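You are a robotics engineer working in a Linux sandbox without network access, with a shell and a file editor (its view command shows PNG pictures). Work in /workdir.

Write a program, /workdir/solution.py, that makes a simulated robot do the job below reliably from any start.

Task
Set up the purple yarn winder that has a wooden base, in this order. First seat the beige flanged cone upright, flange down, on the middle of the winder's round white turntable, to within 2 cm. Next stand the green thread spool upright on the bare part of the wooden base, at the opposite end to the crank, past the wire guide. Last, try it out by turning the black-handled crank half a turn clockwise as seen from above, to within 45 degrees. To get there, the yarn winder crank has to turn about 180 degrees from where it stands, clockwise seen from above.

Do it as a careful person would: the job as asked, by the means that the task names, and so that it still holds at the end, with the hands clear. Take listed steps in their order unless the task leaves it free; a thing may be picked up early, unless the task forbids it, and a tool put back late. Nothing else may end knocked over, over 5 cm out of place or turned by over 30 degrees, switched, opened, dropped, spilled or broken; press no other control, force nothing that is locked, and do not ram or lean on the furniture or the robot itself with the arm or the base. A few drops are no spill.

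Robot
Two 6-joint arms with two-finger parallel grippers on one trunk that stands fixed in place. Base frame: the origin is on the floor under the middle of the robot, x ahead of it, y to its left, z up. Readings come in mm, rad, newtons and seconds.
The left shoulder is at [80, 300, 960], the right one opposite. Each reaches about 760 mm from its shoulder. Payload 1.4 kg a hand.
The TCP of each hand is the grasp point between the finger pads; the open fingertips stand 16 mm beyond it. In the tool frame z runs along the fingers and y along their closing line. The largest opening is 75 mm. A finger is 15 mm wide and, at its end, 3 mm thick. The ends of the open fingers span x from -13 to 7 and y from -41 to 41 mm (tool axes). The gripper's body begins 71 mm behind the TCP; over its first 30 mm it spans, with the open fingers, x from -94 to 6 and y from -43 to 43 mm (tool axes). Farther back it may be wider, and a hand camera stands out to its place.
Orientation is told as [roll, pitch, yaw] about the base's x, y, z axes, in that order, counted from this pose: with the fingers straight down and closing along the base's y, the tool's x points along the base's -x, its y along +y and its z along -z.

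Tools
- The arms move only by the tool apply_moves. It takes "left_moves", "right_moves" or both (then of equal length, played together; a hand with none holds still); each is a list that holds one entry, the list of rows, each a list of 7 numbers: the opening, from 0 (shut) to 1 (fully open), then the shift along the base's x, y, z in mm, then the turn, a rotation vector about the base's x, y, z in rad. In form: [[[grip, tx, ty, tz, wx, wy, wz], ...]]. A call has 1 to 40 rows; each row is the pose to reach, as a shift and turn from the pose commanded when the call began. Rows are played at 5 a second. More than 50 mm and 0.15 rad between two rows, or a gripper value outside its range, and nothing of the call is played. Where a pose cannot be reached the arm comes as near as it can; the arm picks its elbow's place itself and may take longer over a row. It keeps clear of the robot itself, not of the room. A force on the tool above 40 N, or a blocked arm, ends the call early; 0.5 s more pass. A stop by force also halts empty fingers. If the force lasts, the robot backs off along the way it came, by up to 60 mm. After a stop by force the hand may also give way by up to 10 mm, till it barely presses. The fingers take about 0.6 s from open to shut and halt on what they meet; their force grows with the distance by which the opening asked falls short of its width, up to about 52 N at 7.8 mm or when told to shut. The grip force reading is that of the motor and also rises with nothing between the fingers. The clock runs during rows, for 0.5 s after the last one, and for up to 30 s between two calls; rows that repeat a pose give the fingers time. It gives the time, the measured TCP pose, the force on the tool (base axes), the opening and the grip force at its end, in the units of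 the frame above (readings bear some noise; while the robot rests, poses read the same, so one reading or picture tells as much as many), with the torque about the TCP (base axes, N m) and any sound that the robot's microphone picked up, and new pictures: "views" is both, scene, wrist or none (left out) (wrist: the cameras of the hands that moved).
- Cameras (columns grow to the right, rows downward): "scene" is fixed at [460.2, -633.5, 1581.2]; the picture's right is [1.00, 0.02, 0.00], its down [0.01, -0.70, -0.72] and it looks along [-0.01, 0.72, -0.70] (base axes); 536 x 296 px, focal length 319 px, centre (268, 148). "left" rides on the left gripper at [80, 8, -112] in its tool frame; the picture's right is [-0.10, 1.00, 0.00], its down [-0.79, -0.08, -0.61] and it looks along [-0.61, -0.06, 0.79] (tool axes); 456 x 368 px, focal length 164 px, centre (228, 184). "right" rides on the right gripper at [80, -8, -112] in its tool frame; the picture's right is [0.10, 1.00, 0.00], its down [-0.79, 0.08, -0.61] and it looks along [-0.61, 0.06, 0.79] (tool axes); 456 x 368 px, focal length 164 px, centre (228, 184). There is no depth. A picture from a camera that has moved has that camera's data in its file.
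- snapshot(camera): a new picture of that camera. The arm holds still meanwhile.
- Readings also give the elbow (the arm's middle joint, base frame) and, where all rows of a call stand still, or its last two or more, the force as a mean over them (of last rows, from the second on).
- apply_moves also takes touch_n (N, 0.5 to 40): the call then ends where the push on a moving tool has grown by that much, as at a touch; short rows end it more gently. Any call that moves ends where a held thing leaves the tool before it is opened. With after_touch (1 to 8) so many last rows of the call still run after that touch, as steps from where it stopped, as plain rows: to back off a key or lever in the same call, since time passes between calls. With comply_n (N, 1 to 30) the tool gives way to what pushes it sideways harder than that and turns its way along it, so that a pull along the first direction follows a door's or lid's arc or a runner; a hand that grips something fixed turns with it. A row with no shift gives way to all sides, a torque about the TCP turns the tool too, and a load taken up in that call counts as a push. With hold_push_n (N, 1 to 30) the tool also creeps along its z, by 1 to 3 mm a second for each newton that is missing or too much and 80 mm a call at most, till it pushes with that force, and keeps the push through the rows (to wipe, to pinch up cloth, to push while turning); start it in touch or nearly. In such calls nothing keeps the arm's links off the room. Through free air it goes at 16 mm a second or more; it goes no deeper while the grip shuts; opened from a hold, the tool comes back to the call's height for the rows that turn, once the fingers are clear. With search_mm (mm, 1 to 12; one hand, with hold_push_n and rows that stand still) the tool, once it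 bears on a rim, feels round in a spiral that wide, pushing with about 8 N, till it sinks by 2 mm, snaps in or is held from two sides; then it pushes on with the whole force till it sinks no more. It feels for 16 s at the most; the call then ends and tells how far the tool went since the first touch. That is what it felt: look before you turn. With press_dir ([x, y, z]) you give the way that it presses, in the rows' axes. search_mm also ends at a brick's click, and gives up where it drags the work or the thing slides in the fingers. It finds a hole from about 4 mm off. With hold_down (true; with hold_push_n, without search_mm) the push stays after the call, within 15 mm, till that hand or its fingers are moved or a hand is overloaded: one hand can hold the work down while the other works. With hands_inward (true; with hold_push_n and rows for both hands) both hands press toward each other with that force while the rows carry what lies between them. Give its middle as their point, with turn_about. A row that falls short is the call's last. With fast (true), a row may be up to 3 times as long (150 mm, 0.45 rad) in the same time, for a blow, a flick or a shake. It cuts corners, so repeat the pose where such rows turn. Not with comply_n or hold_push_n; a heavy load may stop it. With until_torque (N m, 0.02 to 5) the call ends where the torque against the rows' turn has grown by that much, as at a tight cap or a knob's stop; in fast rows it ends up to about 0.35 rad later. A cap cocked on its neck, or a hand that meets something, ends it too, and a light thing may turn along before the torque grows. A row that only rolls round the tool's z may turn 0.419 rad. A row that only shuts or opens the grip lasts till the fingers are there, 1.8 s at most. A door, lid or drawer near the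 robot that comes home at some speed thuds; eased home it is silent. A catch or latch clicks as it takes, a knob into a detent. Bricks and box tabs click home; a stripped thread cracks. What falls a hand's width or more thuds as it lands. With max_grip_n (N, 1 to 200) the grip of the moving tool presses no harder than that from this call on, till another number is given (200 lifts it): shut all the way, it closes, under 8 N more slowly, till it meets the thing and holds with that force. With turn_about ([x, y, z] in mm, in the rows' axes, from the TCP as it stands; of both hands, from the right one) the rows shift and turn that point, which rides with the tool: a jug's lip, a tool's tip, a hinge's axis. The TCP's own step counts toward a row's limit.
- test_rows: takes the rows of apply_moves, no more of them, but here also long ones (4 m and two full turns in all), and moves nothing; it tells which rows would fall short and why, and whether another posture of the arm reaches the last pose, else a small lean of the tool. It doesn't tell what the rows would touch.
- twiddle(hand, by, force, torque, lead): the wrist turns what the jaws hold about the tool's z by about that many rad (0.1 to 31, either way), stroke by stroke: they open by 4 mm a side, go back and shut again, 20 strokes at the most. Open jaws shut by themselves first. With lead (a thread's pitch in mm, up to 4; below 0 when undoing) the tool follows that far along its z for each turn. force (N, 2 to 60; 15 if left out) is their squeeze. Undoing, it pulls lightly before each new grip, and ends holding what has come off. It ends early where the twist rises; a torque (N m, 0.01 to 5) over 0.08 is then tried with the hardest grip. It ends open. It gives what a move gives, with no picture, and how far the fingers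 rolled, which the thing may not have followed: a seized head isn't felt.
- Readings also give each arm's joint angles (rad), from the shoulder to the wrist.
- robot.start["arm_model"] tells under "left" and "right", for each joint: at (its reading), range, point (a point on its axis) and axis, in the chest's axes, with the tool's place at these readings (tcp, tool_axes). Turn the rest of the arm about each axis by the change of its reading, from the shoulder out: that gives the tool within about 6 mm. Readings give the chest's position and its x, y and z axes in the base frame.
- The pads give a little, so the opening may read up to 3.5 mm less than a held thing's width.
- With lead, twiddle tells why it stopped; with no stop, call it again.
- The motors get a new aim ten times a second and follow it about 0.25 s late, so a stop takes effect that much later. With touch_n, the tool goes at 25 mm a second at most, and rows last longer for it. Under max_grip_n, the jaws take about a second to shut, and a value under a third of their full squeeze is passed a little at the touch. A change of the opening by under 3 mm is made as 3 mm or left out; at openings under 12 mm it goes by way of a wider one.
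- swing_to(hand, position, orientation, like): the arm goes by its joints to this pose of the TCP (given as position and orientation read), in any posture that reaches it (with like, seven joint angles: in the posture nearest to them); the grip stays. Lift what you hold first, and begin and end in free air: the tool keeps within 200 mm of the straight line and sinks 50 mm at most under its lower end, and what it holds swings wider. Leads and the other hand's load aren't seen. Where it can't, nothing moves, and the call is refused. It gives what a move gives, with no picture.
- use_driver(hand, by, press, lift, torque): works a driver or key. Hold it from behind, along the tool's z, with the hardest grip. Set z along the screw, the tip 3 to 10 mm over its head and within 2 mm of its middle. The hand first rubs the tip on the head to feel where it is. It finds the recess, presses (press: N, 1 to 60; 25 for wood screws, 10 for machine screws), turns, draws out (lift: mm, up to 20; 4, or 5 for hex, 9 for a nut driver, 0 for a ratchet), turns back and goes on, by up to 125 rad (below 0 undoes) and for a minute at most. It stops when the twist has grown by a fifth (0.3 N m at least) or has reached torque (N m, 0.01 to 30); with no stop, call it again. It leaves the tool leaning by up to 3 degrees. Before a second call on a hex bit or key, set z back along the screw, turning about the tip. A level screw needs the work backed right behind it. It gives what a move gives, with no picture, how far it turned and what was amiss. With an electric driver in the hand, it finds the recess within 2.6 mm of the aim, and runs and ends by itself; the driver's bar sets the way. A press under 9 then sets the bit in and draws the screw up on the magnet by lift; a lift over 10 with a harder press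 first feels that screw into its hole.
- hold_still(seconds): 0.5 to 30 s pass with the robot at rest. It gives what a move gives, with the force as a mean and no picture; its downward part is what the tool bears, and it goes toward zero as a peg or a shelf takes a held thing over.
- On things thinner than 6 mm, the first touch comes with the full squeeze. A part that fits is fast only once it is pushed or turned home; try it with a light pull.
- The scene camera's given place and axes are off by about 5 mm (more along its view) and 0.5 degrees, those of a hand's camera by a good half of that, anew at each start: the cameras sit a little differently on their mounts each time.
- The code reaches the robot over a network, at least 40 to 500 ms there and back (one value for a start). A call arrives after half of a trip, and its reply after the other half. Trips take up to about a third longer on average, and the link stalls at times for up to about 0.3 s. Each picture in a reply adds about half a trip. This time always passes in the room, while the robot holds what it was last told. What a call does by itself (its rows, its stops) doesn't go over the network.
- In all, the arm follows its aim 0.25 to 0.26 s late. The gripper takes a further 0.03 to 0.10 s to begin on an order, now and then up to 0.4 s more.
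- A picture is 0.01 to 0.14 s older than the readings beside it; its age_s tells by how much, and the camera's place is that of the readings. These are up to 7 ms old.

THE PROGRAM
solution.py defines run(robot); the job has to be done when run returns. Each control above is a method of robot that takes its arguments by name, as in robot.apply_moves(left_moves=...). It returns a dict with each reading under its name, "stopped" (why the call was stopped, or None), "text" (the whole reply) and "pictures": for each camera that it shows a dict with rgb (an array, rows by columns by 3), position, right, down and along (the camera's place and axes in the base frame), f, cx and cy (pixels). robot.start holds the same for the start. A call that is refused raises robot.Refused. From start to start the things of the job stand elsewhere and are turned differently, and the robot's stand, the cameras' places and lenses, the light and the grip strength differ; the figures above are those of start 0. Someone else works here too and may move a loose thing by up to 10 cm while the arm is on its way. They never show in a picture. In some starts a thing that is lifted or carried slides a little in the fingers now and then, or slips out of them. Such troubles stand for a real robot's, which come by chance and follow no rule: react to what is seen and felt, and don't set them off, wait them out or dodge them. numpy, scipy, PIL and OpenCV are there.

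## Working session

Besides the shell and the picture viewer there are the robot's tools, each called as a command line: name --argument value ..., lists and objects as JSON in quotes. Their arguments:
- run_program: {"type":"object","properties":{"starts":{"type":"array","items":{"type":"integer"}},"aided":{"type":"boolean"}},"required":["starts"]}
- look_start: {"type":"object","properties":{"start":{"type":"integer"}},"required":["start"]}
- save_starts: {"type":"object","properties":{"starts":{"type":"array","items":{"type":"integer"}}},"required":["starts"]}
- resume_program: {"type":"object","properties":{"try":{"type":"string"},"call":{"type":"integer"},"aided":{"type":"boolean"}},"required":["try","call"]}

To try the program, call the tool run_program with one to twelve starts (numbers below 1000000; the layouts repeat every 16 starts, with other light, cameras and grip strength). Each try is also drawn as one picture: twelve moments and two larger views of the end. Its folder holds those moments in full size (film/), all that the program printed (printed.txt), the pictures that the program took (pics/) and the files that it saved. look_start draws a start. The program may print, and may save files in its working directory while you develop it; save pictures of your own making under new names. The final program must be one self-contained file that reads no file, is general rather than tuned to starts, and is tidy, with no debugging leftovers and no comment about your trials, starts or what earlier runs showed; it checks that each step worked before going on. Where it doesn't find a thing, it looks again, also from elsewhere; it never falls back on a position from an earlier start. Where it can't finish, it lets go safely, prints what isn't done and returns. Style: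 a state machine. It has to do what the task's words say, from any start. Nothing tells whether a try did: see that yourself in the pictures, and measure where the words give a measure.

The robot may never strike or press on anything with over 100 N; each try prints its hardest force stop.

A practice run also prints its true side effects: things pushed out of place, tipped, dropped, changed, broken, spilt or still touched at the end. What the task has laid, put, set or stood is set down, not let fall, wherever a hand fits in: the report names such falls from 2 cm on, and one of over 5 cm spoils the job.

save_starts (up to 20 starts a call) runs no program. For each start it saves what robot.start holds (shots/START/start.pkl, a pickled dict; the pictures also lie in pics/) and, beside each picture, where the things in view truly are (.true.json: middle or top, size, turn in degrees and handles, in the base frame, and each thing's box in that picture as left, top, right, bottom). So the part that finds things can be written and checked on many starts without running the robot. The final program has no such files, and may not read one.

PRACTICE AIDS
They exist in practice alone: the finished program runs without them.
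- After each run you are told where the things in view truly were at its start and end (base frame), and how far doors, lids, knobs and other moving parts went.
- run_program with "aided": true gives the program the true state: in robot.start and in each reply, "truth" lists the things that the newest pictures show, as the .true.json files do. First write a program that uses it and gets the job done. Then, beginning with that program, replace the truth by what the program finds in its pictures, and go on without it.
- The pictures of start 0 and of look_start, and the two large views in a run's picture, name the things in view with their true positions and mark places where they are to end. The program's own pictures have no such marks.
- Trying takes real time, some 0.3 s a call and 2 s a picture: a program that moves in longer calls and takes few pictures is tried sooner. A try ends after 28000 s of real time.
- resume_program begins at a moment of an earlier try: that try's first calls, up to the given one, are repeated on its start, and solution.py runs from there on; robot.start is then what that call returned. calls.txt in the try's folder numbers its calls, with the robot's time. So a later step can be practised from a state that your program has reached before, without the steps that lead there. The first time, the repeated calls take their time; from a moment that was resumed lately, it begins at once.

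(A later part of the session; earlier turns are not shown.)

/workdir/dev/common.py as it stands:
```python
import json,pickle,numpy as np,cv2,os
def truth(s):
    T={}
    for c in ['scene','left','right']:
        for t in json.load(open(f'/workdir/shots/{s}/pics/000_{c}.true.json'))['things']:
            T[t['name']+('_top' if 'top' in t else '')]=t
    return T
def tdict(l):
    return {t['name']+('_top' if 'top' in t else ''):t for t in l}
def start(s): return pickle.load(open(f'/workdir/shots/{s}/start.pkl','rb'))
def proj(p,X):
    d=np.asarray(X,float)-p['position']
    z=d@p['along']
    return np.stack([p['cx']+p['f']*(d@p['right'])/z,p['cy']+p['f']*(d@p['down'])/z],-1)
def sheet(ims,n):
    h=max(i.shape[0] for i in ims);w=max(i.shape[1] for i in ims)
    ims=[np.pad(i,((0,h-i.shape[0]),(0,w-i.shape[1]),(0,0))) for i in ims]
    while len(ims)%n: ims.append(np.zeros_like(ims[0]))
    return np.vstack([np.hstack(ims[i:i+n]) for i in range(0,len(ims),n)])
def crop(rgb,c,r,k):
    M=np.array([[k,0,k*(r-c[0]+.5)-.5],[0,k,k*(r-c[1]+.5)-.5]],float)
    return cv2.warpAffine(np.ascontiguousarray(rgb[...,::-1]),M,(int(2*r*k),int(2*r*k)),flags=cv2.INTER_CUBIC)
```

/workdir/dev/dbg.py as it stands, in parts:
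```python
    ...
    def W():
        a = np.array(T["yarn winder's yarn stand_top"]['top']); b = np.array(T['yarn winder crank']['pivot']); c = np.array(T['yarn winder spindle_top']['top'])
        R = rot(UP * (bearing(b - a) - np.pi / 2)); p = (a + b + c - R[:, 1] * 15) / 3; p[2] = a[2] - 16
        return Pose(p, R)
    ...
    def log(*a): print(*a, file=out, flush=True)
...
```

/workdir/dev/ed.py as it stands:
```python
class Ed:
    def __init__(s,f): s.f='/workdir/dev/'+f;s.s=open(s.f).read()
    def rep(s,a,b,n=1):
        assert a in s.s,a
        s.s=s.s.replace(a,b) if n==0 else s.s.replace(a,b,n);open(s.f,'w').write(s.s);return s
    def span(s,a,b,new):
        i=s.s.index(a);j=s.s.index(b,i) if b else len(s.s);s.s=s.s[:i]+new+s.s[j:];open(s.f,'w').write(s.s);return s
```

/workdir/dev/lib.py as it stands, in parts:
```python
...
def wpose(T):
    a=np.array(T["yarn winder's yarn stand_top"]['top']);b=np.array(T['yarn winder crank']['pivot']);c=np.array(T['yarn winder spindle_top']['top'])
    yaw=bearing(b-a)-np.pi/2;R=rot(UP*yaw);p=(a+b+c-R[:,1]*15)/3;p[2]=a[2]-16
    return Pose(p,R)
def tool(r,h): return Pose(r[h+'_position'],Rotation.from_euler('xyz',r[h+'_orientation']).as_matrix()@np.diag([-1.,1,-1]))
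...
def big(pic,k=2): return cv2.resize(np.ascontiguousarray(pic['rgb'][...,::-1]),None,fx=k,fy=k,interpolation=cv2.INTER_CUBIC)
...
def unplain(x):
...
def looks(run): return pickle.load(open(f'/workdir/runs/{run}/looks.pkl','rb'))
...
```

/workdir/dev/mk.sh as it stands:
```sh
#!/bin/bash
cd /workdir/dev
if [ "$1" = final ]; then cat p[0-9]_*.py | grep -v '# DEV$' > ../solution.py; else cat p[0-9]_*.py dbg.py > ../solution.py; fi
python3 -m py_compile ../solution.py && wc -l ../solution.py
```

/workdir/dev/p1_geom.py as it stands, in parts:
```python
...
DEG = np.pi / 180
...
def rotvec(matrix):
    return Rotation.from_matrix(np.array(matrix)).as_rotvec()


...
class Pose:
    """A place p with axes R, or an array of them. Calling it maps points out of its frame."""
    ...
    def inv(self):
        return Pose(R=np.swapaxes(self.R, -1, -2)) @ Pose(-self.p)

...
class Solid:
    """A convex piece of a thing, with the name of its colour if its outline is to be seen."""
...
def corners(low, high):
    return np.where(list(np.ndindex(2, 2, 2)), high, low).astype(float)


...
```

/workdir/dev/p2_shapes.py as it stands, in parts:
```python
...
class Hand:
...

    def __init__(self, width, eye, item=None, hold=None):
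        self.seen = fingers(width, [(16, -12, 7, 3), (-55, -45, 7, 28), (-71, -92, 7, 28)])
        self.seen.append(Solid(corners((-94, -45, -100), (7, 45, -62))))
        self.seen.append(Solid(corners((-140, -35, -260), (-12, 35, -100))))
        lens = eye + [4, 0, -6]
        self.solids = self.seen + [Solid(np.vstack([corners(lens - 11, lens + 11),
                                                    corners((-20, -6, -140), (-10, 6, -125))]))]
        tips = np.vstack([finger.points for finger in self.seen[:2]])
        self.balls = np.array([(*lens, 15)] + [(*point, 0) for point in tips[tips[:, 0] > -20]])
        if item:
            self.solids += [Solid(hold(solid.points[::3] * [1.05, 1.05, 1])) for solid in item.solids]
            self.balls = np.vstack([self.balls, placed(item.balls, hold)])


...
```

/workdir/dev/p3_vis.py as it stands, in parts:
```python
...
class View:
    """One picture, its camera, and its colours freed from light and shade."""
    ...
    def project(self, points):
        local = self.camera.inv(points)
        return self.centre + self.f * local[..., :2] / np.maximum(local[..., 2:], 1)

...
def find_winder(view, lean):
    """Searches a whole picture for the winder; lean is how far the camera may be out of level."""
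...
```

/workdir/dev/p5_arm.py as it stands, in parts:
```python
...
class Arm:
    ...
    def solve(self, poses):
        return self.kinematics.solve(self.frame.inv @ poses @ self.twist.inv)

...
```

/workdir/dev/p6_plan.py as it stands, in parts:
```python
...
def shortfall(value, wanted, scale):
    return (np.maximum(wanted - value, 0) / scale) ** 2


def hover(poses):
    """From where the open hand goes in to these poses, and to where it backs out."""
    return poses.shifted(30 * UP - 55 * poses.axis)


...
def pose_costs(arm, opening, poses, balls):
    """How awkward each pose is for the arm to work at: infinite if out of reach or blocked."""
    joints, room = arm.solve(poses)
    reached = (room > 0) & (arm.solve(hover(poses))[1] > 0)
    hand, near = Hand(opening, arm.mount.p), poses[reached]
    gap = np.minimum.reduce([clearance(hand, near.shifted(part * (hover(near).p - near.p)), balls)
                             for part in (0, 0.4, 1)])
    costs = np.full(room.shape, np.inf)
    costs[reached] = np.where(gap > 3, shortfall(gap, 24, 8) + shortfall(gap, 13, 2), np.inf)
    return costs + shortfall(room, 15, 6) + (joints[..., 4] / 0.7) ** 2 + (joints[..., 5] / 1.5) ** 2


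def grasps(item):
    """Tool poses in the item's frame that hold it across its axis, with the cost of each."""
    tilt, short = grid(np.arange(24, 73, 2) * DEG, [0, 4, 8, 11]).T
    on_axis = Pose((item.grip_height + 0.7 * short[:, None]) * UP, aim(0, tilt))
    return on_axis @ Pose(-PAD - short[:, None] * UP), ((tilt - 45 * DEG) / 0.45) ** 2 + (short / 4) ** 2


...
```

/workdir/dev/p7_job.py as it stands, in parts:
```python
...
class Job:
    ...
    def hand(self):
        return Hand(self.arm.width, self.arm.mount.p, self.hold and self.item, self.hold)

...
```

View /workdir/dev/v.png

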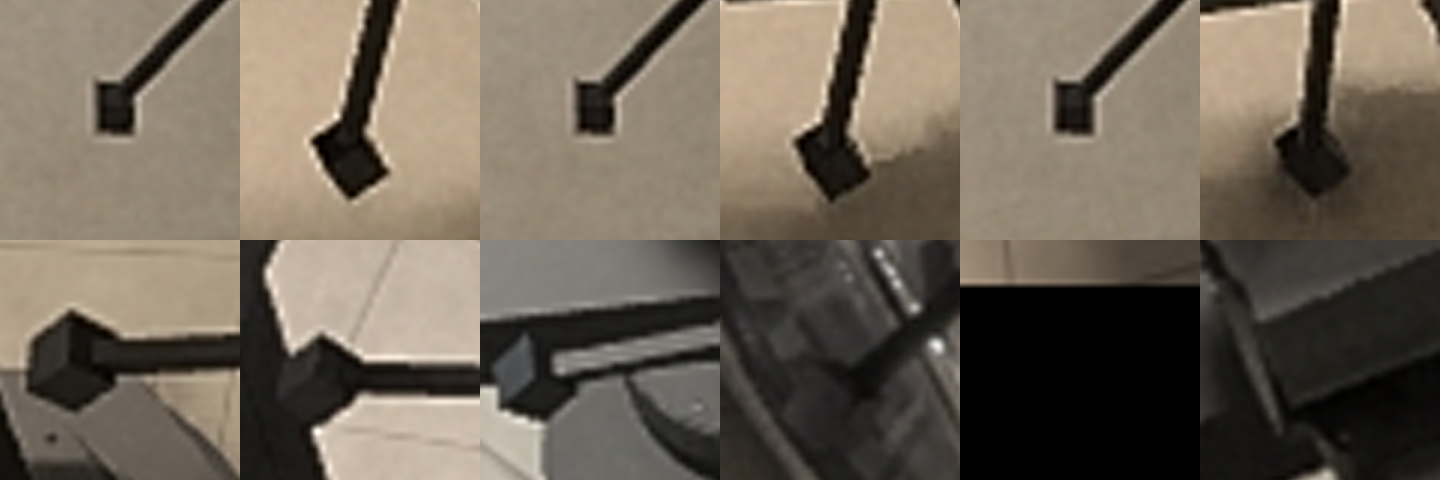

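```bash
cd /workdir/dev && cat > z.py <<'E'
from lib import *
for r in looks('011_start1'):
    if r['fn']=='track_winder' and r['res'] and r['n']<32:
        v=View(r['pic']);nom=v.camera;cam=wpose(r['truth'])@unplain(r['res']).inv@Pose(*r['cam'])
        print(r['n'],nom.p,cam.p-nom.p,rotvec(cam.R@nom.R.T)/DEG)
# cube against the arm in the scene pictures
L=pickle.load(open('/workdir/runs/003_start1/log.pkl','rb'));T=truth(1);ims=[]
for i in (4,7,14):
    r=L[i];v=View(r['pictures']['scene']);W=find_winder(v,1e-4);v.camera=wpose(T)@W.inv@v.camera;c=View(r['pictures']['right']).camera
    im=big(r['pictures']['scene'],10)
    for p in v.project(c(corners((-12,-12,-26),(12,12,-2)))): cv2.circle(im,tuple(((p+.5)*10).astype(int)),3,(0,0,255),-1)
    for p in v.project(tool(r,'right')(np.array([[0,39,16],[0,-39,16],[80,-8,-112.]]))): cv2.circle(im,tuple(((p+.5)*10).astype(int)),3,(0,255,0),-1)
    ims.append(crop(im[...,::-1],v.project(c.p+[50,0,30])*10,400,.7))
cv2.imwrite('v.png',sheet(ims,3))
E
python3 z.py
```

```text
6 [ 222.2 -193.2 1078.1] [-4.4  2.7  2. ] [-1.1 -4.8  3.5]
8 [ 401.  -224.6 1028.4] [-6.9 -5.4  6.1] [-2.5 -4.1  4. ]
10 [ 467.  -228.1 1010.9] [-6.4 -9.1  7.4] [-2.8 -3.5  4.4]
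12 [ 501.2 -224.2  943.9] [ -7.5 -11.1   6.3] [-2.7 -3.4  4.4]
17 [ 502.8 -223.4  960.3] [ -6.8 -13.5   7.5] [-2.8 -3.2  4.4]
19 [ 502.4 -183.3  974.5] [ -4.4 -11.4   7.8] [-2.5 -3.7  3.9]
21 [ 509.6 -139.   966.3] [-1.7 -8.6  5.3] [-2.  -4.   4.1]
25 [ 515.2 -147.1  951.3] [-2.4 -6.8  5. ] [-1.8 -4.5  4.4]
30 [ 485.9 -167.6 1017.8] [-1.2 -4.8  6. ] [-1.7 -4.4  4.2]
```

View /workdir/dev/v.png

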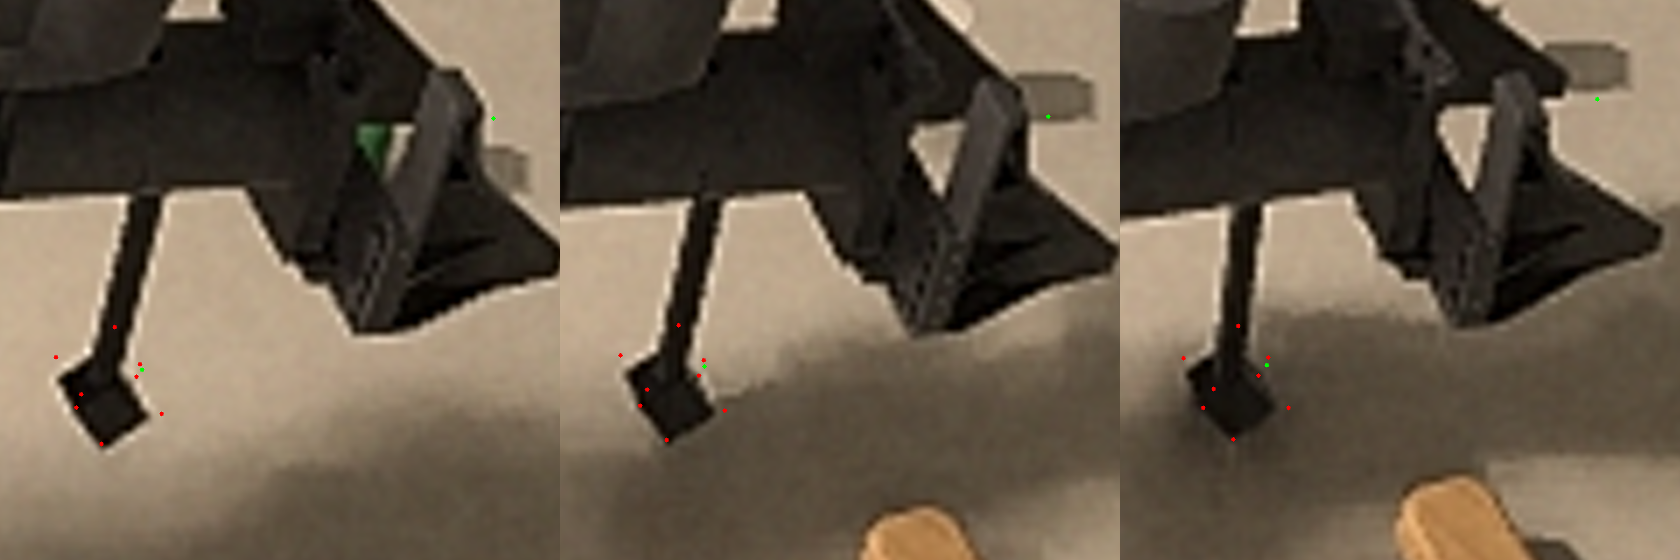

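```bash
cd /workdir/dev && python3 - <<'E'
from ed import Ed
e=Ed('p2_shapes.py')
e.span("        lens = eye +","        if item:",'''        camera = mount(corners((-10, -10, -18), (10, 10, 0)))
        self.solids = self.seen + [Solid(np.vstack([camera, corners((-20, -6, -140), (-10, 6, -125))]))]
        tips = np.vstack([finger.points for finger in self.seen[:2]])
        self.balls = np.array([(*point, 0) for point in [*camera, *tips[tips[:, 0] > -20]]])
''').rep("width, eye, item","width, mount, item")
Ed('p6_plan.py').rep("arm.mount.p","arm.mount").rep("(room > 0) & (arm.solve(hover(poses))[1] > 0)","(room > -8) & (arm.solve(hover(poses))[1] > -8)").rep("shortfall(room, 15, 6) +","shortfall(room, 15, 8) + shortfall(room, 3, 1) +").rep("0.7 * short","short").rep("gap > 3,","gap > 1,")
Ed('p7_job.py').rep("arm.mount.p","arm.mount")
E
./mk.sh
```

```text
1220 ../solution.py
```

run_program --starts '[1,7,8,9]' --aided true

```text
start 1: the program ran to its end; ended at 265 s after 162 calls; force stops 0; side effects: none; picture: runs/012_start1/film.png
truly, at the start (base frame, mm): yarn cone middle [632.0, -201.0, 909.0], turned 10.0 degrees; yarn winder spindle top [665.0, 155.0, 942.0], turned -179.0 degrees; thread spool middle [787.0, -261.0, 902.0], turned 64.0 degrees; yarn winder's yarn stand top [668.0, 30.0, 890.0], turned -179.0 degrees; yarn winder crank middle [632.0, 249.0, 959.0], turned to -0.0 degrees (shut 0.0, open 360.0); tumble dryer start button middle [574.0, -238.0, 754.0], slid to -0.0 (shut 0.0, open 2.0); tumble dryer power button middle [571.0, -133.0, 754.0], slid to -0.0 (shut 0.0, open 2.0); tumble dryer water tank middle [637.0, 207.0, 762.0], slid to 0.0 (shut 0.0, open 200.0); yarn winder middle [665.0, 140.0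, 946.0], turned -179.0 degrees; yarn winder spindle middle [665.0, 155.0, 939.0], turned to -0.0 degrees (shut 0.0, open 360.0); washing machine soap drawer middle [682.0, -435.0, 764.0], slid to 0.0 (shut 0.0, open 200.0); tumble dryer program dial middle [559.0, 22.0, 770.0], turned to -0.0 degrees (shut 0.0, open 315.0); stain brush middle [681.0, -500.0, 891.0], turned -89.0 degrees; washing machine program dial middle [595.0, -617.0, 770.0], turned to -0.0 degrees (shut 0.0, open 315.0); flannel middle [735.0, 510.0, 877.0], its own corners [[867.0, 647.0, 877.0], [607.0, 644.0, 877.0], [607.0, 381.0, 877.0], [867.0, 384.0, 877.0]], 100% lying open
truly, at the end (base frame, mm): yarn cone middle [667.0, 155.0, 977.0], turned 18.0 degrees; yarn winder spindle top [667.0, 154.0, 942.0], turned -165.0 degrees; thread spool middle [663.0, 26.0, 918.0], turned 96.0 degrees; yarn winder's yarn stand top [669.0, 29.0, 890.0], turned -179.0 degrees; yarn winder crank middle [697.0, 253.0, 959.0], turned to 172.7 degrees (shut 0.0, open 360.0); stain brush middle [681.0, -500.0, 891.0], turned -89.0 degrees; yarn winder spindle middle [667.0, 154.0, 939.0], turned to 345.4 degrees (shut 0.0, open 360.0); tumble dryer start button middle [574.0, -238.0, 754.0], slid to -0.0 (shut 0.0, open 2.0); flannel middle [735.0, 510.0, 877.0], its own corners [[867.0, 647.0, 877.0], [607.0, 644.0, 877.0], [607.0, 381.0, 877.0], [867.0, 384.0, 877.0]], 100% lying open; yarn winder middle [667.0, 139.0, 946.0], turned -179.0 degrees; washing machine program dial middle [595.0, -617.0, 770.0], turned to -0.0 degrees (shut 0.0, open 315.0); sponge middle [684.0, -650.0, 890.0]; washing machine soap drawer middle [682.0, -435.0, 764.0], slid to 0.0 (shut 0.0, open 200.0); tumble dryer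 water tank middle [637.0, 207.0, 762.0], slid to 0.0 (shut 0.0, open 200.0)
truly, parts that move: yarn winder crank turns from 0 (shut) to 360 (open) degrees: -0 at the start, -0.4 to 172.7 on the way, 172.7 at the end; tumble dryer start button slides from 0 (shut) to 2 (open) mm: -0 at the start, -0 to -0 on the way, -0 at the end; tumble dryer power button slides from 0 (shut) to 2 (open) mm: -0 at the start, -0 to -0 on the way, -0 at the end; tumble dryer water tank slides from 0 (shut) to 200 (open) mm: 0 at the start, 0 to 0 on the way, 0 at the end; yarn winder spindle turns from 0 (shut) to 360 (open) degrees: -0 at the start, -0.8 to 129.6 on the way, 129.6 at the end; washing machine soap drawer slides from 0 (shut) to 200 (open) mm: 0 at the start, 0 to 0 on the way, 0 at the end; tumble dryer program dial turns from 0 (shut) to 315 (open) degrees: -0 at the start, -0 to -0 on the way, -0 at the end; washing machine program dial turns from 0 (shut) to 315 (open) degrees: -0 at the start, -0 to -0 on the way, -0 at the end
The yarn winder is set up and tried out.
est [ 0. 16. 68.]t0 [  -2. -110.   16.]t0 cr172 calls 162 t 264.8

start 7: the program ran to its end; ended at 245 s after 136 calls; force stops 0; side effects: none; picture: runs/012_start7/film.png
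truly, at the start (base frame, mm): yarn cone middle [554.0, -315.0, 918.0], turned -145.0 degrees; yarn winder spindle top [604.0, 97.0, 951.0], turned -177.0 degrees; thread spool middle [617.0, -203.0, 911.0], turned 27.0 degrees; yarn winder's yarn stand top [612.0, -28.0, 899.0], turned -177.0 degrees; yarn winder crank middle [568.0, 190.0, 967.0], turned to -0.0 degrees (shut 0.0, open 360.0); tumble dryer start button middle [525.0, -268.0, 763.0], slid to -0.0 (shut 0.0, open 2.0); tumble dryer power button middle [519.0, -163.0, 763.0], slid to -0.0 (shut 0.0, open 2.0); tumble dryer water tank middle [574.0, 179.0, 771.0], slid to 0.0 (shut 0.0, open 200.0); yarn winder middle [605.0, 82.0, 955.0], turned -177.0 degrees; yarn winder spindle middle [604.0, 97.0, 948.0], turned to -0.0 degrees (shut 0.0, open 360.0); washing machine soap drawer middle [640.0, -461.0, 772.0], slid to 0.0 (shut 0.0, open 200.0); flannel middle [660.0, 485.0, 886.0], its own corners [[788.0, 626.0, 886.0], [528.0, 615.0, 886.0], [537.0, 352.0, 886.0], [797.0, 363.0, 886.0]], 100% lying open; tumble dryer program dial middle [502.0, -9.0, 779.0], turned to -0.0 degrees (shut 0.0, open 315.0); stain brush middle [641.0, -527.0, 900.0], turned -87.0 degrees; washing machine program dial middle [560.0, -647.0, 779.0], turned to -0.0 degrees (shut 0.0, open 315.0)
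truly, at the end (base frame, mm): yarn cone middle [613.0, 99.0, 986.0], turned -83.0 degrees; yarn winder spindle top [611.0, 99.0, 951.0], turned -158.0 degrees; thread spool middle [614.0, -30.0, 927.0], turned 61.0 degrees; yarn winder's yarn stand top [614.0, -26.0, 899.0], turned -178.0 degrees; yarn winder crank middle [638.0, 200.0, 967.0], turned to 170.0 degrees (shut 0.0, open 360.0); stain brush middle [641.0, -527.0, 900.0], turned -87.0 degrees; tumble dryer start button middle [525.0, -268.0, 763.0], slid to -0.0 (shut 0.0, open 2.0); flannel middle [660.0, 485.0, 886.0], its own corners [[788.0, 626.0, 886.0], [528.0, 615.0, 886.0], [537.0, 352.0, 886.0], [797.0, 363.0, 886.0]], 100% lying open; washing machine soap drawer middle [640.0, -461.0, 772.0], slid to 0.0 (shut 0.0, open 200.0); tumble dryer power button middle [519.0, -163.0, 763.0], slid to -0.0 (shut 0.0, open 2.0); washing machine program dial middle [560.0, -647.0, 779.0], turned to -0.0 degrees (shut 0.0, open 315.0); yarn winder spindle middle [611.0, 99.0, 948.0], turned to 340.1 degrees (shut 0.0, open 360.0); sponge middle [650.0, -676.0, 899.0]; yarn winder middle [611.0, 84.0, 955.0], turned -178.0 degrees
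truly, parts that move: yarn winder crank turns from 0 (shut) to 360 (open) degrees: -0 at the start, -0.5 to 170 on the way, 170 at the end; tumble dryer start button slides from 0 (shut) to 2 (open) mm: -0 at the start, -0 to -0 on the way, -0 at the end; tumble dryer power button slides from 0 (shut) to 2 (open) mm: -0 at the start, -0 to -0 on the way, -0 at the end; tumble dryer water tank slides from 0 (shut) to 200 (open) mm: 0 at the start, 0 to 0 on the way, 0 at the end; yarn winder spindle turns from 0 (shut) to 360 (open) degrees: -0 at the start, -1 to -0 on the way, -1 at the end; washing machine soap drawer slides from 0 (shut) to 200 (open) mm: 0 at the start, 0 to 0 on the way, 0 at the end; tumble dryer program dial turns from 0 (shut) to 315 (open) degrees: -0 at the start, -0 to -0 on the way, -0 at the end; washing machine program dial turns from 0 (shut) to 315 (open) degrees: -0 at the start, -0 to -0 on the way, -0 at the end
turn_crank: stopped in row 6 (left hand): the held thing left the tool; the commanded pose is now the measured one
The yarn winder is set up and tried out.
est [ 3. 15. 68.]t0 [   1. -113.   16.]t0 cr170 calls 136 t 244.7

start 8: the program ran to its end; ended at 236 s after 139 calls; force stops 0; side effects: none; picture: runs/012_start8/film.png
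truly, at the start (base frame, mm): yarn cone middle [629.0, -213.0, 912.0], turned 3.0 degrees; yarn winder spindle top [652.0, 145.0, 945.0], turned -176.0 degrees; thread spool middle [722.0, -147.0, 905.0], turned 81.0 degrees; yarn winder's yarn stand top [661.0, 20.0, 893.0], turned -176.0 degrees; yarn winder crank middle [615.0, 237.0, 961.0], turned to -0.0 degrees (shut 0.0, open 360.0); tumble dryer start button middle [579.0, -251.0, 757.0], slid to -0.0 (shut 0.0, open 2.0); tumble dryer power button middle [572.0, -146.0, 757.0], slid to -0.0 (shut 0.0, open 2.0); tumble dryer water tank middle [623.0, 196.0, 765.0], slid to 0.0 (shut 0.0, open 200.0); yarn winder middle [653.0, 130.0, 949.0], turned -176.0 degrees; yarn winder spindle middle [652.0, 145.0, 942.0], turned to -0.0 degrees (shut 0.0, open 360.0); tumble dryer program dial middle [553.0, 8.0, 773.0], turned to -0.0 degrees (shut 0.0, open 315.0); washing machine soap drawer middle [697.0, -443.0, 766.0], slid to 0.0 (shut 0.0, open 200.0); stain brush middle [698.0, -509.0, 894.0], turned -86.0 degrees; flannel middle [706.0, 503.0, 880.0], its own corners [[832.0, 646.0, 880.0], [572.0, 631.0, 880.0], [584.0, 369.0, 880.0], [844.0, 383.0, 880.0]], 100% lying open; washing machine program dial middle [618.0, -629.0, 773.0], turned to -0.0 degrees (shut 0.0, open 315.0)
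truly, at the end (base frame, mm): yarn cone middle [662.0, 149.0, 980.0], turned 44.0 degrees; yarn winder spindle top [662.0, 150.0, 945.0], turned -147.0 degrees; thread spool middle [661.0, 18.0, 921.0], turned 98.0 degrees; yarn winder's yarn stand top [665.0, 25.0, 893.0], turned -179.0 degrees; yarn winder crank middle [689.0, 254.0, 961.0], turned to 164.3 degrees (shut 0.0, open 360.0); stain brush middle [698.0, -509.0, 894.0], turned -86.0 degrees; flannel middle [706.0, 503.0, 880.0], its own corners [[832.0, 646.0, 880.0], [572.0, 631.0, 880.0], [584.0, 369.0, 880.0], [844.0, 383.0, 880.0]], 100% lying open; tumble dryer start button middle [579.0, -251.0, 757.0], slid to -0.0 (shut 0.0, open 2.0); yarn winder spindle middle [662.0, 150.0, 942.0], turned to 328.7 degrees (shut 0.0, open 360.0); yarn winder middle [662.0, 135.0, 949.0], turned -179.0 degrees; washing machine program dial middle [618.0, -629.0, 773.0], turned to -0.0 degrees (shut 0.0, open 315.0); washing machine soap drawer middle [697.0, -443.0, 766.0], slid to 0.0 (shut 0.0, open 200.0)
truly, parts that move: yarn winder crank turns from 0 (shut) to 360 (open) degrees: -0 at the start, -0 to 164.3 on the way, 164.3 at the end; tumble dryer start button slides from 0 (shut) to 2 (open) mm: -0 at the start, -0 to -0 on the way, -0 at the end; tumble dryer power button slides from 0 (shut) to 2 (open) mm: -0 at the start, -0 to -0 on the way, -0 at the end; tumble dryer water tank slides from 0 (shut) to 200 (open) mm: 0 at the start, 0 to 0 on the way, 0 at the end; yarn winder spindle turns from 0 (shut) to 360 (open) degrees: -0 at the start, -0 to 0.4 on the way, 0.4 at the end; tumble dryer program dial turns from 0 (shut) to 315 (open) degrees: -0 at the start, -0 to -0 on the way, -0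 at the end; washing machine soap drawer slides from 0 (shut) to 200 (open) mm: 0 at the start, 0 to 0 on the way, 0 at the end; washing machine program dial turns from 0 (shut) to 315 (open) degrees: -0 at the start, -0 to -0 on the way, -0 at the end
The yarn winder is set up and tried out.
est [ 0. 15. 68.]t0 [   1. -113.   16.]t0 cr165 calls 139 t 236.1

start 9: the program ran to its end; ended at 144 s after 90 calls; force stops 0; side effects: none; picture: runs/012_start9/film.png
truly, at the start (base frame, mm): yarn cone middle [370.0, -506.0, 922.0], turned 127.0 degrees; yarn winder spindle top [583.0, -341.0, 955.0], turned 139.0 degrees; thread spool middle [340.0, -638.0, 915.0], turned 10.0 degrees; yarn winder's yarn stand top [501.0, -435.0, 903.0], turned 139.0 degrees; yarn winder crank middle [622.0, -249.0, 971.0], turned to -0.0 degrees (shut 0.0, open 360.0); tumble dryer start button middle [252.0, -570.0, 767.0], slid to -0.0 (shut 0.0, open 2.0); tumble dryer power button middle [321.0, -491.0, 767.0], slid to -0.0 (shut 0.0, open 2.0); washing machine soap drawer middle [200.0, -789.0, 776.0], slid to 0.0 (shut 0.0, open 200.0)
truly, at the end (base frame, mm): yarn cone middle [581.0, -339.0, 990.0], turned 151.0 degrees; yarn winder spindle top [582.0, -341.0, 955.0], turned 128.0 degrees; thread spool middle [498.0, -437.0, 931.0], turned 68.0 degrees; yarn winder's yarn stand top [501.0, -436.0, 903.0], turned 139.0 degrees; yarn winder crank middle [666.0, -291.0, 971.0], turned to 185.6 degrees (shut 0.0, open 360.0); stain brush middle [155.0, -837.0, 904.0], turned -131.0 degrees; washing machine soap drawer middle [200.0, -789.0, 776.0], slid to 0.0 (shut 0.0, open 200.0); bar of laundry soap middle [296.0, -918.0, 901.0],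 turned -131.0 degrees; sponge middle [57.0, -950.0, 903.0]; washing machine program dial middle [13.0, -866.0, 783.0], turned to -0.0 degrees (shut 0.0, open 315.0)
truly, parts that move: yarn winder crank turns from 0 (shut) to 360 (open) degrees: -0 at the start, -0.3 to 185.6 on the way, 185.6 at the end; tumble dryer start button slides from 0 (shut) to 2 (open) mm: -0 at the start, -0 to -0 on the way, -0 at the end; tumble dryer power button slides from 0 (shut) to 2 (open) mm: -0 at the start, -0 to -0 on the way, -0 at the end; washing machine soap drawer slides from 0 (shut) to 200 (open) mm: 0 at the start, 0 to 0 on the way, 0 at the end; yarn winder spindle turns from 0 (shut) to 360 (open) degrees: -0 at the start, -0.5 to 237.9 on the way, 237.9 at the end; tumble dryer water tank slides from 0 (shut) to 200 (open) mm: 0 at the start, 0 to 0 on the way, 0 at the end; tumble dryer program dial turns from 0 (shut) to 315 (open) degrees: -0 at the start, -0 to -0 on the way, -0 at the end; laundry chest duster drawer slides from 0 (shut) to 394 (open) mm: 0 at the start, 0 to 0 on the way, 0 at the end
The yarn winder is set up and tried out.
est [-4. 14. 68.]t0 [   3. -108.   16.]t0 cr183 calls 90 t 143.6
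```

```bash
cd /workdir/dev && wc -l p*.py dbg.py && cat p1_geom.py p2_shapes.py
```

```text
  129 p1_geom.py
  100 p2_shapes.py
  264 p3_vis.py
   59 p4_kin.py
  109 p5_arm.py
  136 p6_plan.py
  358 p7_job.py
   65 dbg.py
 1220 total
"""Sets up the yarn winder: cone on the turntable, spool on the base, crank half a turn.

Things are found by fitting their outlines in the pictures, hand poses are chosen by a
small reach-and-clearance search, and a state machine checks each step before the next.
Lengths are in mm and angles in rad.
"""
from collections import Counter
from enum import Enum, auto

import cv2
import numpy as np
from scipy.sparse import coo_matrix
from scipy.sparse.csgraph import dijkstra
from scipy.spatial import ConvexHull, cKDTree
from scipy.spatial.transform import Rotation

DEG = np.pi / 180
UP = np.array([0.0, 0.0, 1.0])


# ---------------------------------------------------------------- geometry

def norm(v):
    return np.linalg.norm(v, axis=-1)


def unit(v):
    return v / np.maximum(norm(v), 1e-9)[..., None]


def wrap(angle):
    return (angle + np.pi) % (2 * np.pi) - np.pi


def bearing(v):
    return np.arctan2(v[..., 1], v[..., 0])


def grid(*ranges):
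    return np.stack(np.meshgrid(*ranges, indexing="ij"), -1).reshape(-1, len(ranges)).astype(float)


def rot(vector):
    return Rotation.from_rotvec(np.array(vector)).as_matrix()


def rotvec(matrix):
    return Rotation.from_matrix(np.array(matrix)).as_rotvec()


def turn_between(a, b):
    """The shortest rotation vector that takes direction a to direction b."""
    axis = np.cross(a, b)
    return unit(axis) * np.arctan2(norm(axis), a @ b)


class Pose:
    """A place p with axes R, or an array of them. Calling it maps points out of its frame."""

    def __init__(self, p=(0, 0, 0), R=np.eye(3)):
        p, R = np.asarray(p, float), np.asarray(R, float)
        shape = np.broadcast_shapes(p.shape[:-1], R.shape[:-2])
        self.p, self.R = np.broadcast_to(p, shape + (3,)), np.broadcast_to(R, shape + (3, 3))

    def __call__(self, points):
        origin = self.p[..., None, :] if np.ndim(points) > 1 else self.p
        return origin + points @ np.swapaxes(self.R, -1, -2)

    def __matmul__(self, other):
        return Pose(self.p + (self.R @ other.p[..., None])[..., 0], self.R @ other.R)

    def __getitem__(self, index):
        return Pose(self.p[index], self.R[index])

    @property
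    def inv(self):
        return Pose(R=np.swapaxes(self.R, -1, -2)) @ Pose(-self.p)

    @property
    def axis(self):
        return self.R[..., 2]

    def shifted(self, shift):
        return Pose(self.p + shift, self.R)

    def turned(self, vector, about):
        return Pose(about, rot(vector)) @ self.shifted(-about)

    def toward(self, other, part):
        return Pose(self.p + part * (other.p - self.p),
                    rot(part * rotvec(other.R @ self.R.T)) @ self.R)


class Solid:
    """A convex piece of a thing, with the name of its colour if its outline is to be seen."""

    def __init__(self, points, colour=None):
        self.points, self.colour = np.array(points, float), colour
        self.planes = np.unique(ConvexHull(self.points).equations.round(4), axis=0)

    def distance(self, points):
        return (points @ self.planes[:, :3].T + self.planes[:, 3]).max(-1)

    def hides(self, eye, points):
        """Which of the points lie in or behind this solid as seen from the eye."""
        height = self.planes[:, :3] @ eye + self.planes[:, 3]
        slope = (points - eye) @ self.planes[:, :3].T + 1e-9
        enters = np.where(slope < 0, -height / slope, 0).max(1)
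        leaves = np.where(slope > 0, -height / slope, 1).min(1)
        return (np.minimum(leaves, 1) - enters) * norm(points - eye) > 1


def drum(radius, low, high, colour=None, top_radius=None, at=(0, 0)):
    angles = np.linspace(0, 2 * np.pi, 24, endpoint=False)
    return Solid([(at[0] + r * np.cos(a), at[1] + r * np.sin(a), z)
                  for r, z in ((radius, low), (top_radius or radius, high)) for a in angles], colour)


def corners(low, high):
    return np.where(list(np.ndindex(2, 2, 2)), high, low).astype(float)


def block(low, high, rounding, colour=None):
    """A box with rounded edges."""
    middle, half = np.add(high, low) / 2, np.subtract(high, low) / 2 - rounding
    return Solid([middle + corner * (half + rounding * way)
                  for corner in corners(-1, 1) for way in unit(corners(0, 1)[1:])], colour)


# ---------------------------------------------------------------- shapes

# The winder's frame lies on the counter under the middle of its base, y toward the crank.
BASE_BOX = ((-75, -160, 0), (75, 160, 16))
BODY_BOX = ((-41, -21, 0), (41, 141, 60))
TURNTABLE_BOX = ((-30, -15, 0), (30, 45, 68))
COUNTER_BOX = ((-3000, -3000, -900), (3000, 3000, 0))
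BOXES = np.array([COUNTER_BOX, BASE_BOX, BODY_BOX, TURNTABLE_BOX], float)
TURNTABLE = np.array([0.0, 15, 68])
BARE_END = np.array([0.0, -114, 16])
CRANK_HUB = np.array([0.0, 110, 0])
CRANK_LENGTH = 45
WINDER = [
    block(*BASE_BOX, 4, "wood"),
    block((-40.5, -20, 16), (40.5, 141, 36), 6.5, "white"),
    block((-39.5, -19.5, 37), (39.5, 139.5, 59.5), 11, "purple"),
    drum(33, 63.5, 68.5, "white", at=TURNTABLE),
]
KNOB = [drum(7.7, 80.5, 109.5, "dark")]

# Slender obstacles are rows of balls: x, y, z, radius.
WIRE_BALLS = np.array([(-50, -60, z, 4) for z in range(24, 133, 12)]
                      + [(-45, -53, 138, 6), (-33, -50, 139, 6), (-37, -37, 139, 6)], float)
KNOB_BALLS = np.array([(0, 0, 86, 9), (0, 0, 102, 10)], float)

FULL_OPENING = 75
PAD = np.array([-3.0, 0, 1])  # the middle of the finger pads, in the tool's frame


def on_surface(points):
    """The points, put down on what lies under them."""
    flat = points[..., None, :2]
    over = ((flat >= BOXES[:, 0, :2]) & (flat <= BOXES[:, 1, :2])).all(-1)
    return points * [1, 1, 0] + (over * BOXES[:, 1, 2]).max(-1)[..., None] * UP


def knob_place(angle):
    """The knob's pose at a crank angle, which counts clockwise as seen from above."""
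    return Pose(CRANK_HUB + CRANK_LENGTH * np.stack([-np.cos(angle), np.sin(angle), 0 * angle], -1))


def crank_angle(knob):
    return wrap(np.pi - bearing(knob.p - CRANK_HUB))


class Item:
    """A loose round thing. Its frame has z along its axis, from the middle of its foot."""

    def __init__(self, name, solids, bands, grip_height, width, goal, tolerance):
        self.name, self.solids, self.bands = name, solids, np.array(bands, float)
        self.grip_height, self.width, self.goal, self.tolerance = grip_height, width, goal, tolerance
        self.points = np.vstack([solid.points for solid in solids])
        self.foot, _, self.height = self.points.max(0)
        spine = [(0, 0, z, width / 2 + 2) for z in np.linspace(10, self.height - 10, 5)]
        self.balls = np.array(spine + [(*point, 3) for point in solids[0].points[:24:3]])
        self.pose, self.moves = None, 0

    @property
    def in_place(self):
        return bool(self.pose and self.pose.axis[2] > 0.98 and norm(self.pose.p - self.goal) < self.tolerance)


def make_items():
    cone = [drum(27, 0, 3.5, "beige"), drum(15, 3.5, 70, "beige", top_radius=12)]
    spool = [drum(13.5, 0, 4, "white"), drum(12.6, 4, 52, "green"), drum(13.5, 52, 56, "white")]
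    return (Item("cone", cone, [(2, 27), (22, 19), (42, 13), (62, 12)], 50, 26, TURNTABLE, 12),
            Item("spool", spool, [(10, 12), (22, 12), (34, 12)], 40, 26, BARE_END, 28))


def fingers(width, sections, colour=None):
    """Both fingers in the tool's frame, from sections: z, least x, greatest x, thickness."""
    return [Solid([(x, side * (width / 2 + y), z) for z, back, front, thick in sections
                   for x in (back, front) for y in (0, thick)], colour) for side in (1, -1)]


def fingertips(width):
    return (fingers(width, [(16, -10, 6.5, 2.5), (-8, -22, 6.5, 11)], "dark")
            + fingers(width - 8, [(-2, -22, 9, 18), (-60, -90, 9, 40)]))


class Hand:
    """The room that a hand takes up, with its camera and with what it holds."""

    def __init__(self, width, mount, item=None, hold=None):
        self.seen = fingers(width, [(16, -12, 7, 3), (-55, -45, 7, 28), (-71, -92, 7, 28)])
        self.seen.append(Solid(corners((-94, -45, -100), (7, 45, -62))))
        self.seen.append(Solid(corners((-140, -35, -260), (-12, 35, -100))))
        camera = mount(corners((-10, -10, -18), (10, 10, 0)))
        self.solids = self.seen + [Solid(np.vstack([camera, corners((-20, -6, -140), (-10, 6, -125))]))]
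        tips = np.vstack([finger.points for finger in self.seen[:2]])
        self.balls = np.array([(*point, 0) for point in [*camera, *tips[tips[:, 0] > -20]]])
        if item:
            self.solids += [Solid(hold(solid.points[::3] * [1.05, 1.05, 1])) for solid in item.solids]
            self.balls = np.vstack([self.balls, placed(item.balls, hold)])


def placed(balls, pose):
    return np.column_stack([pose(balls[:, :3]), balls[:, 3]])
```

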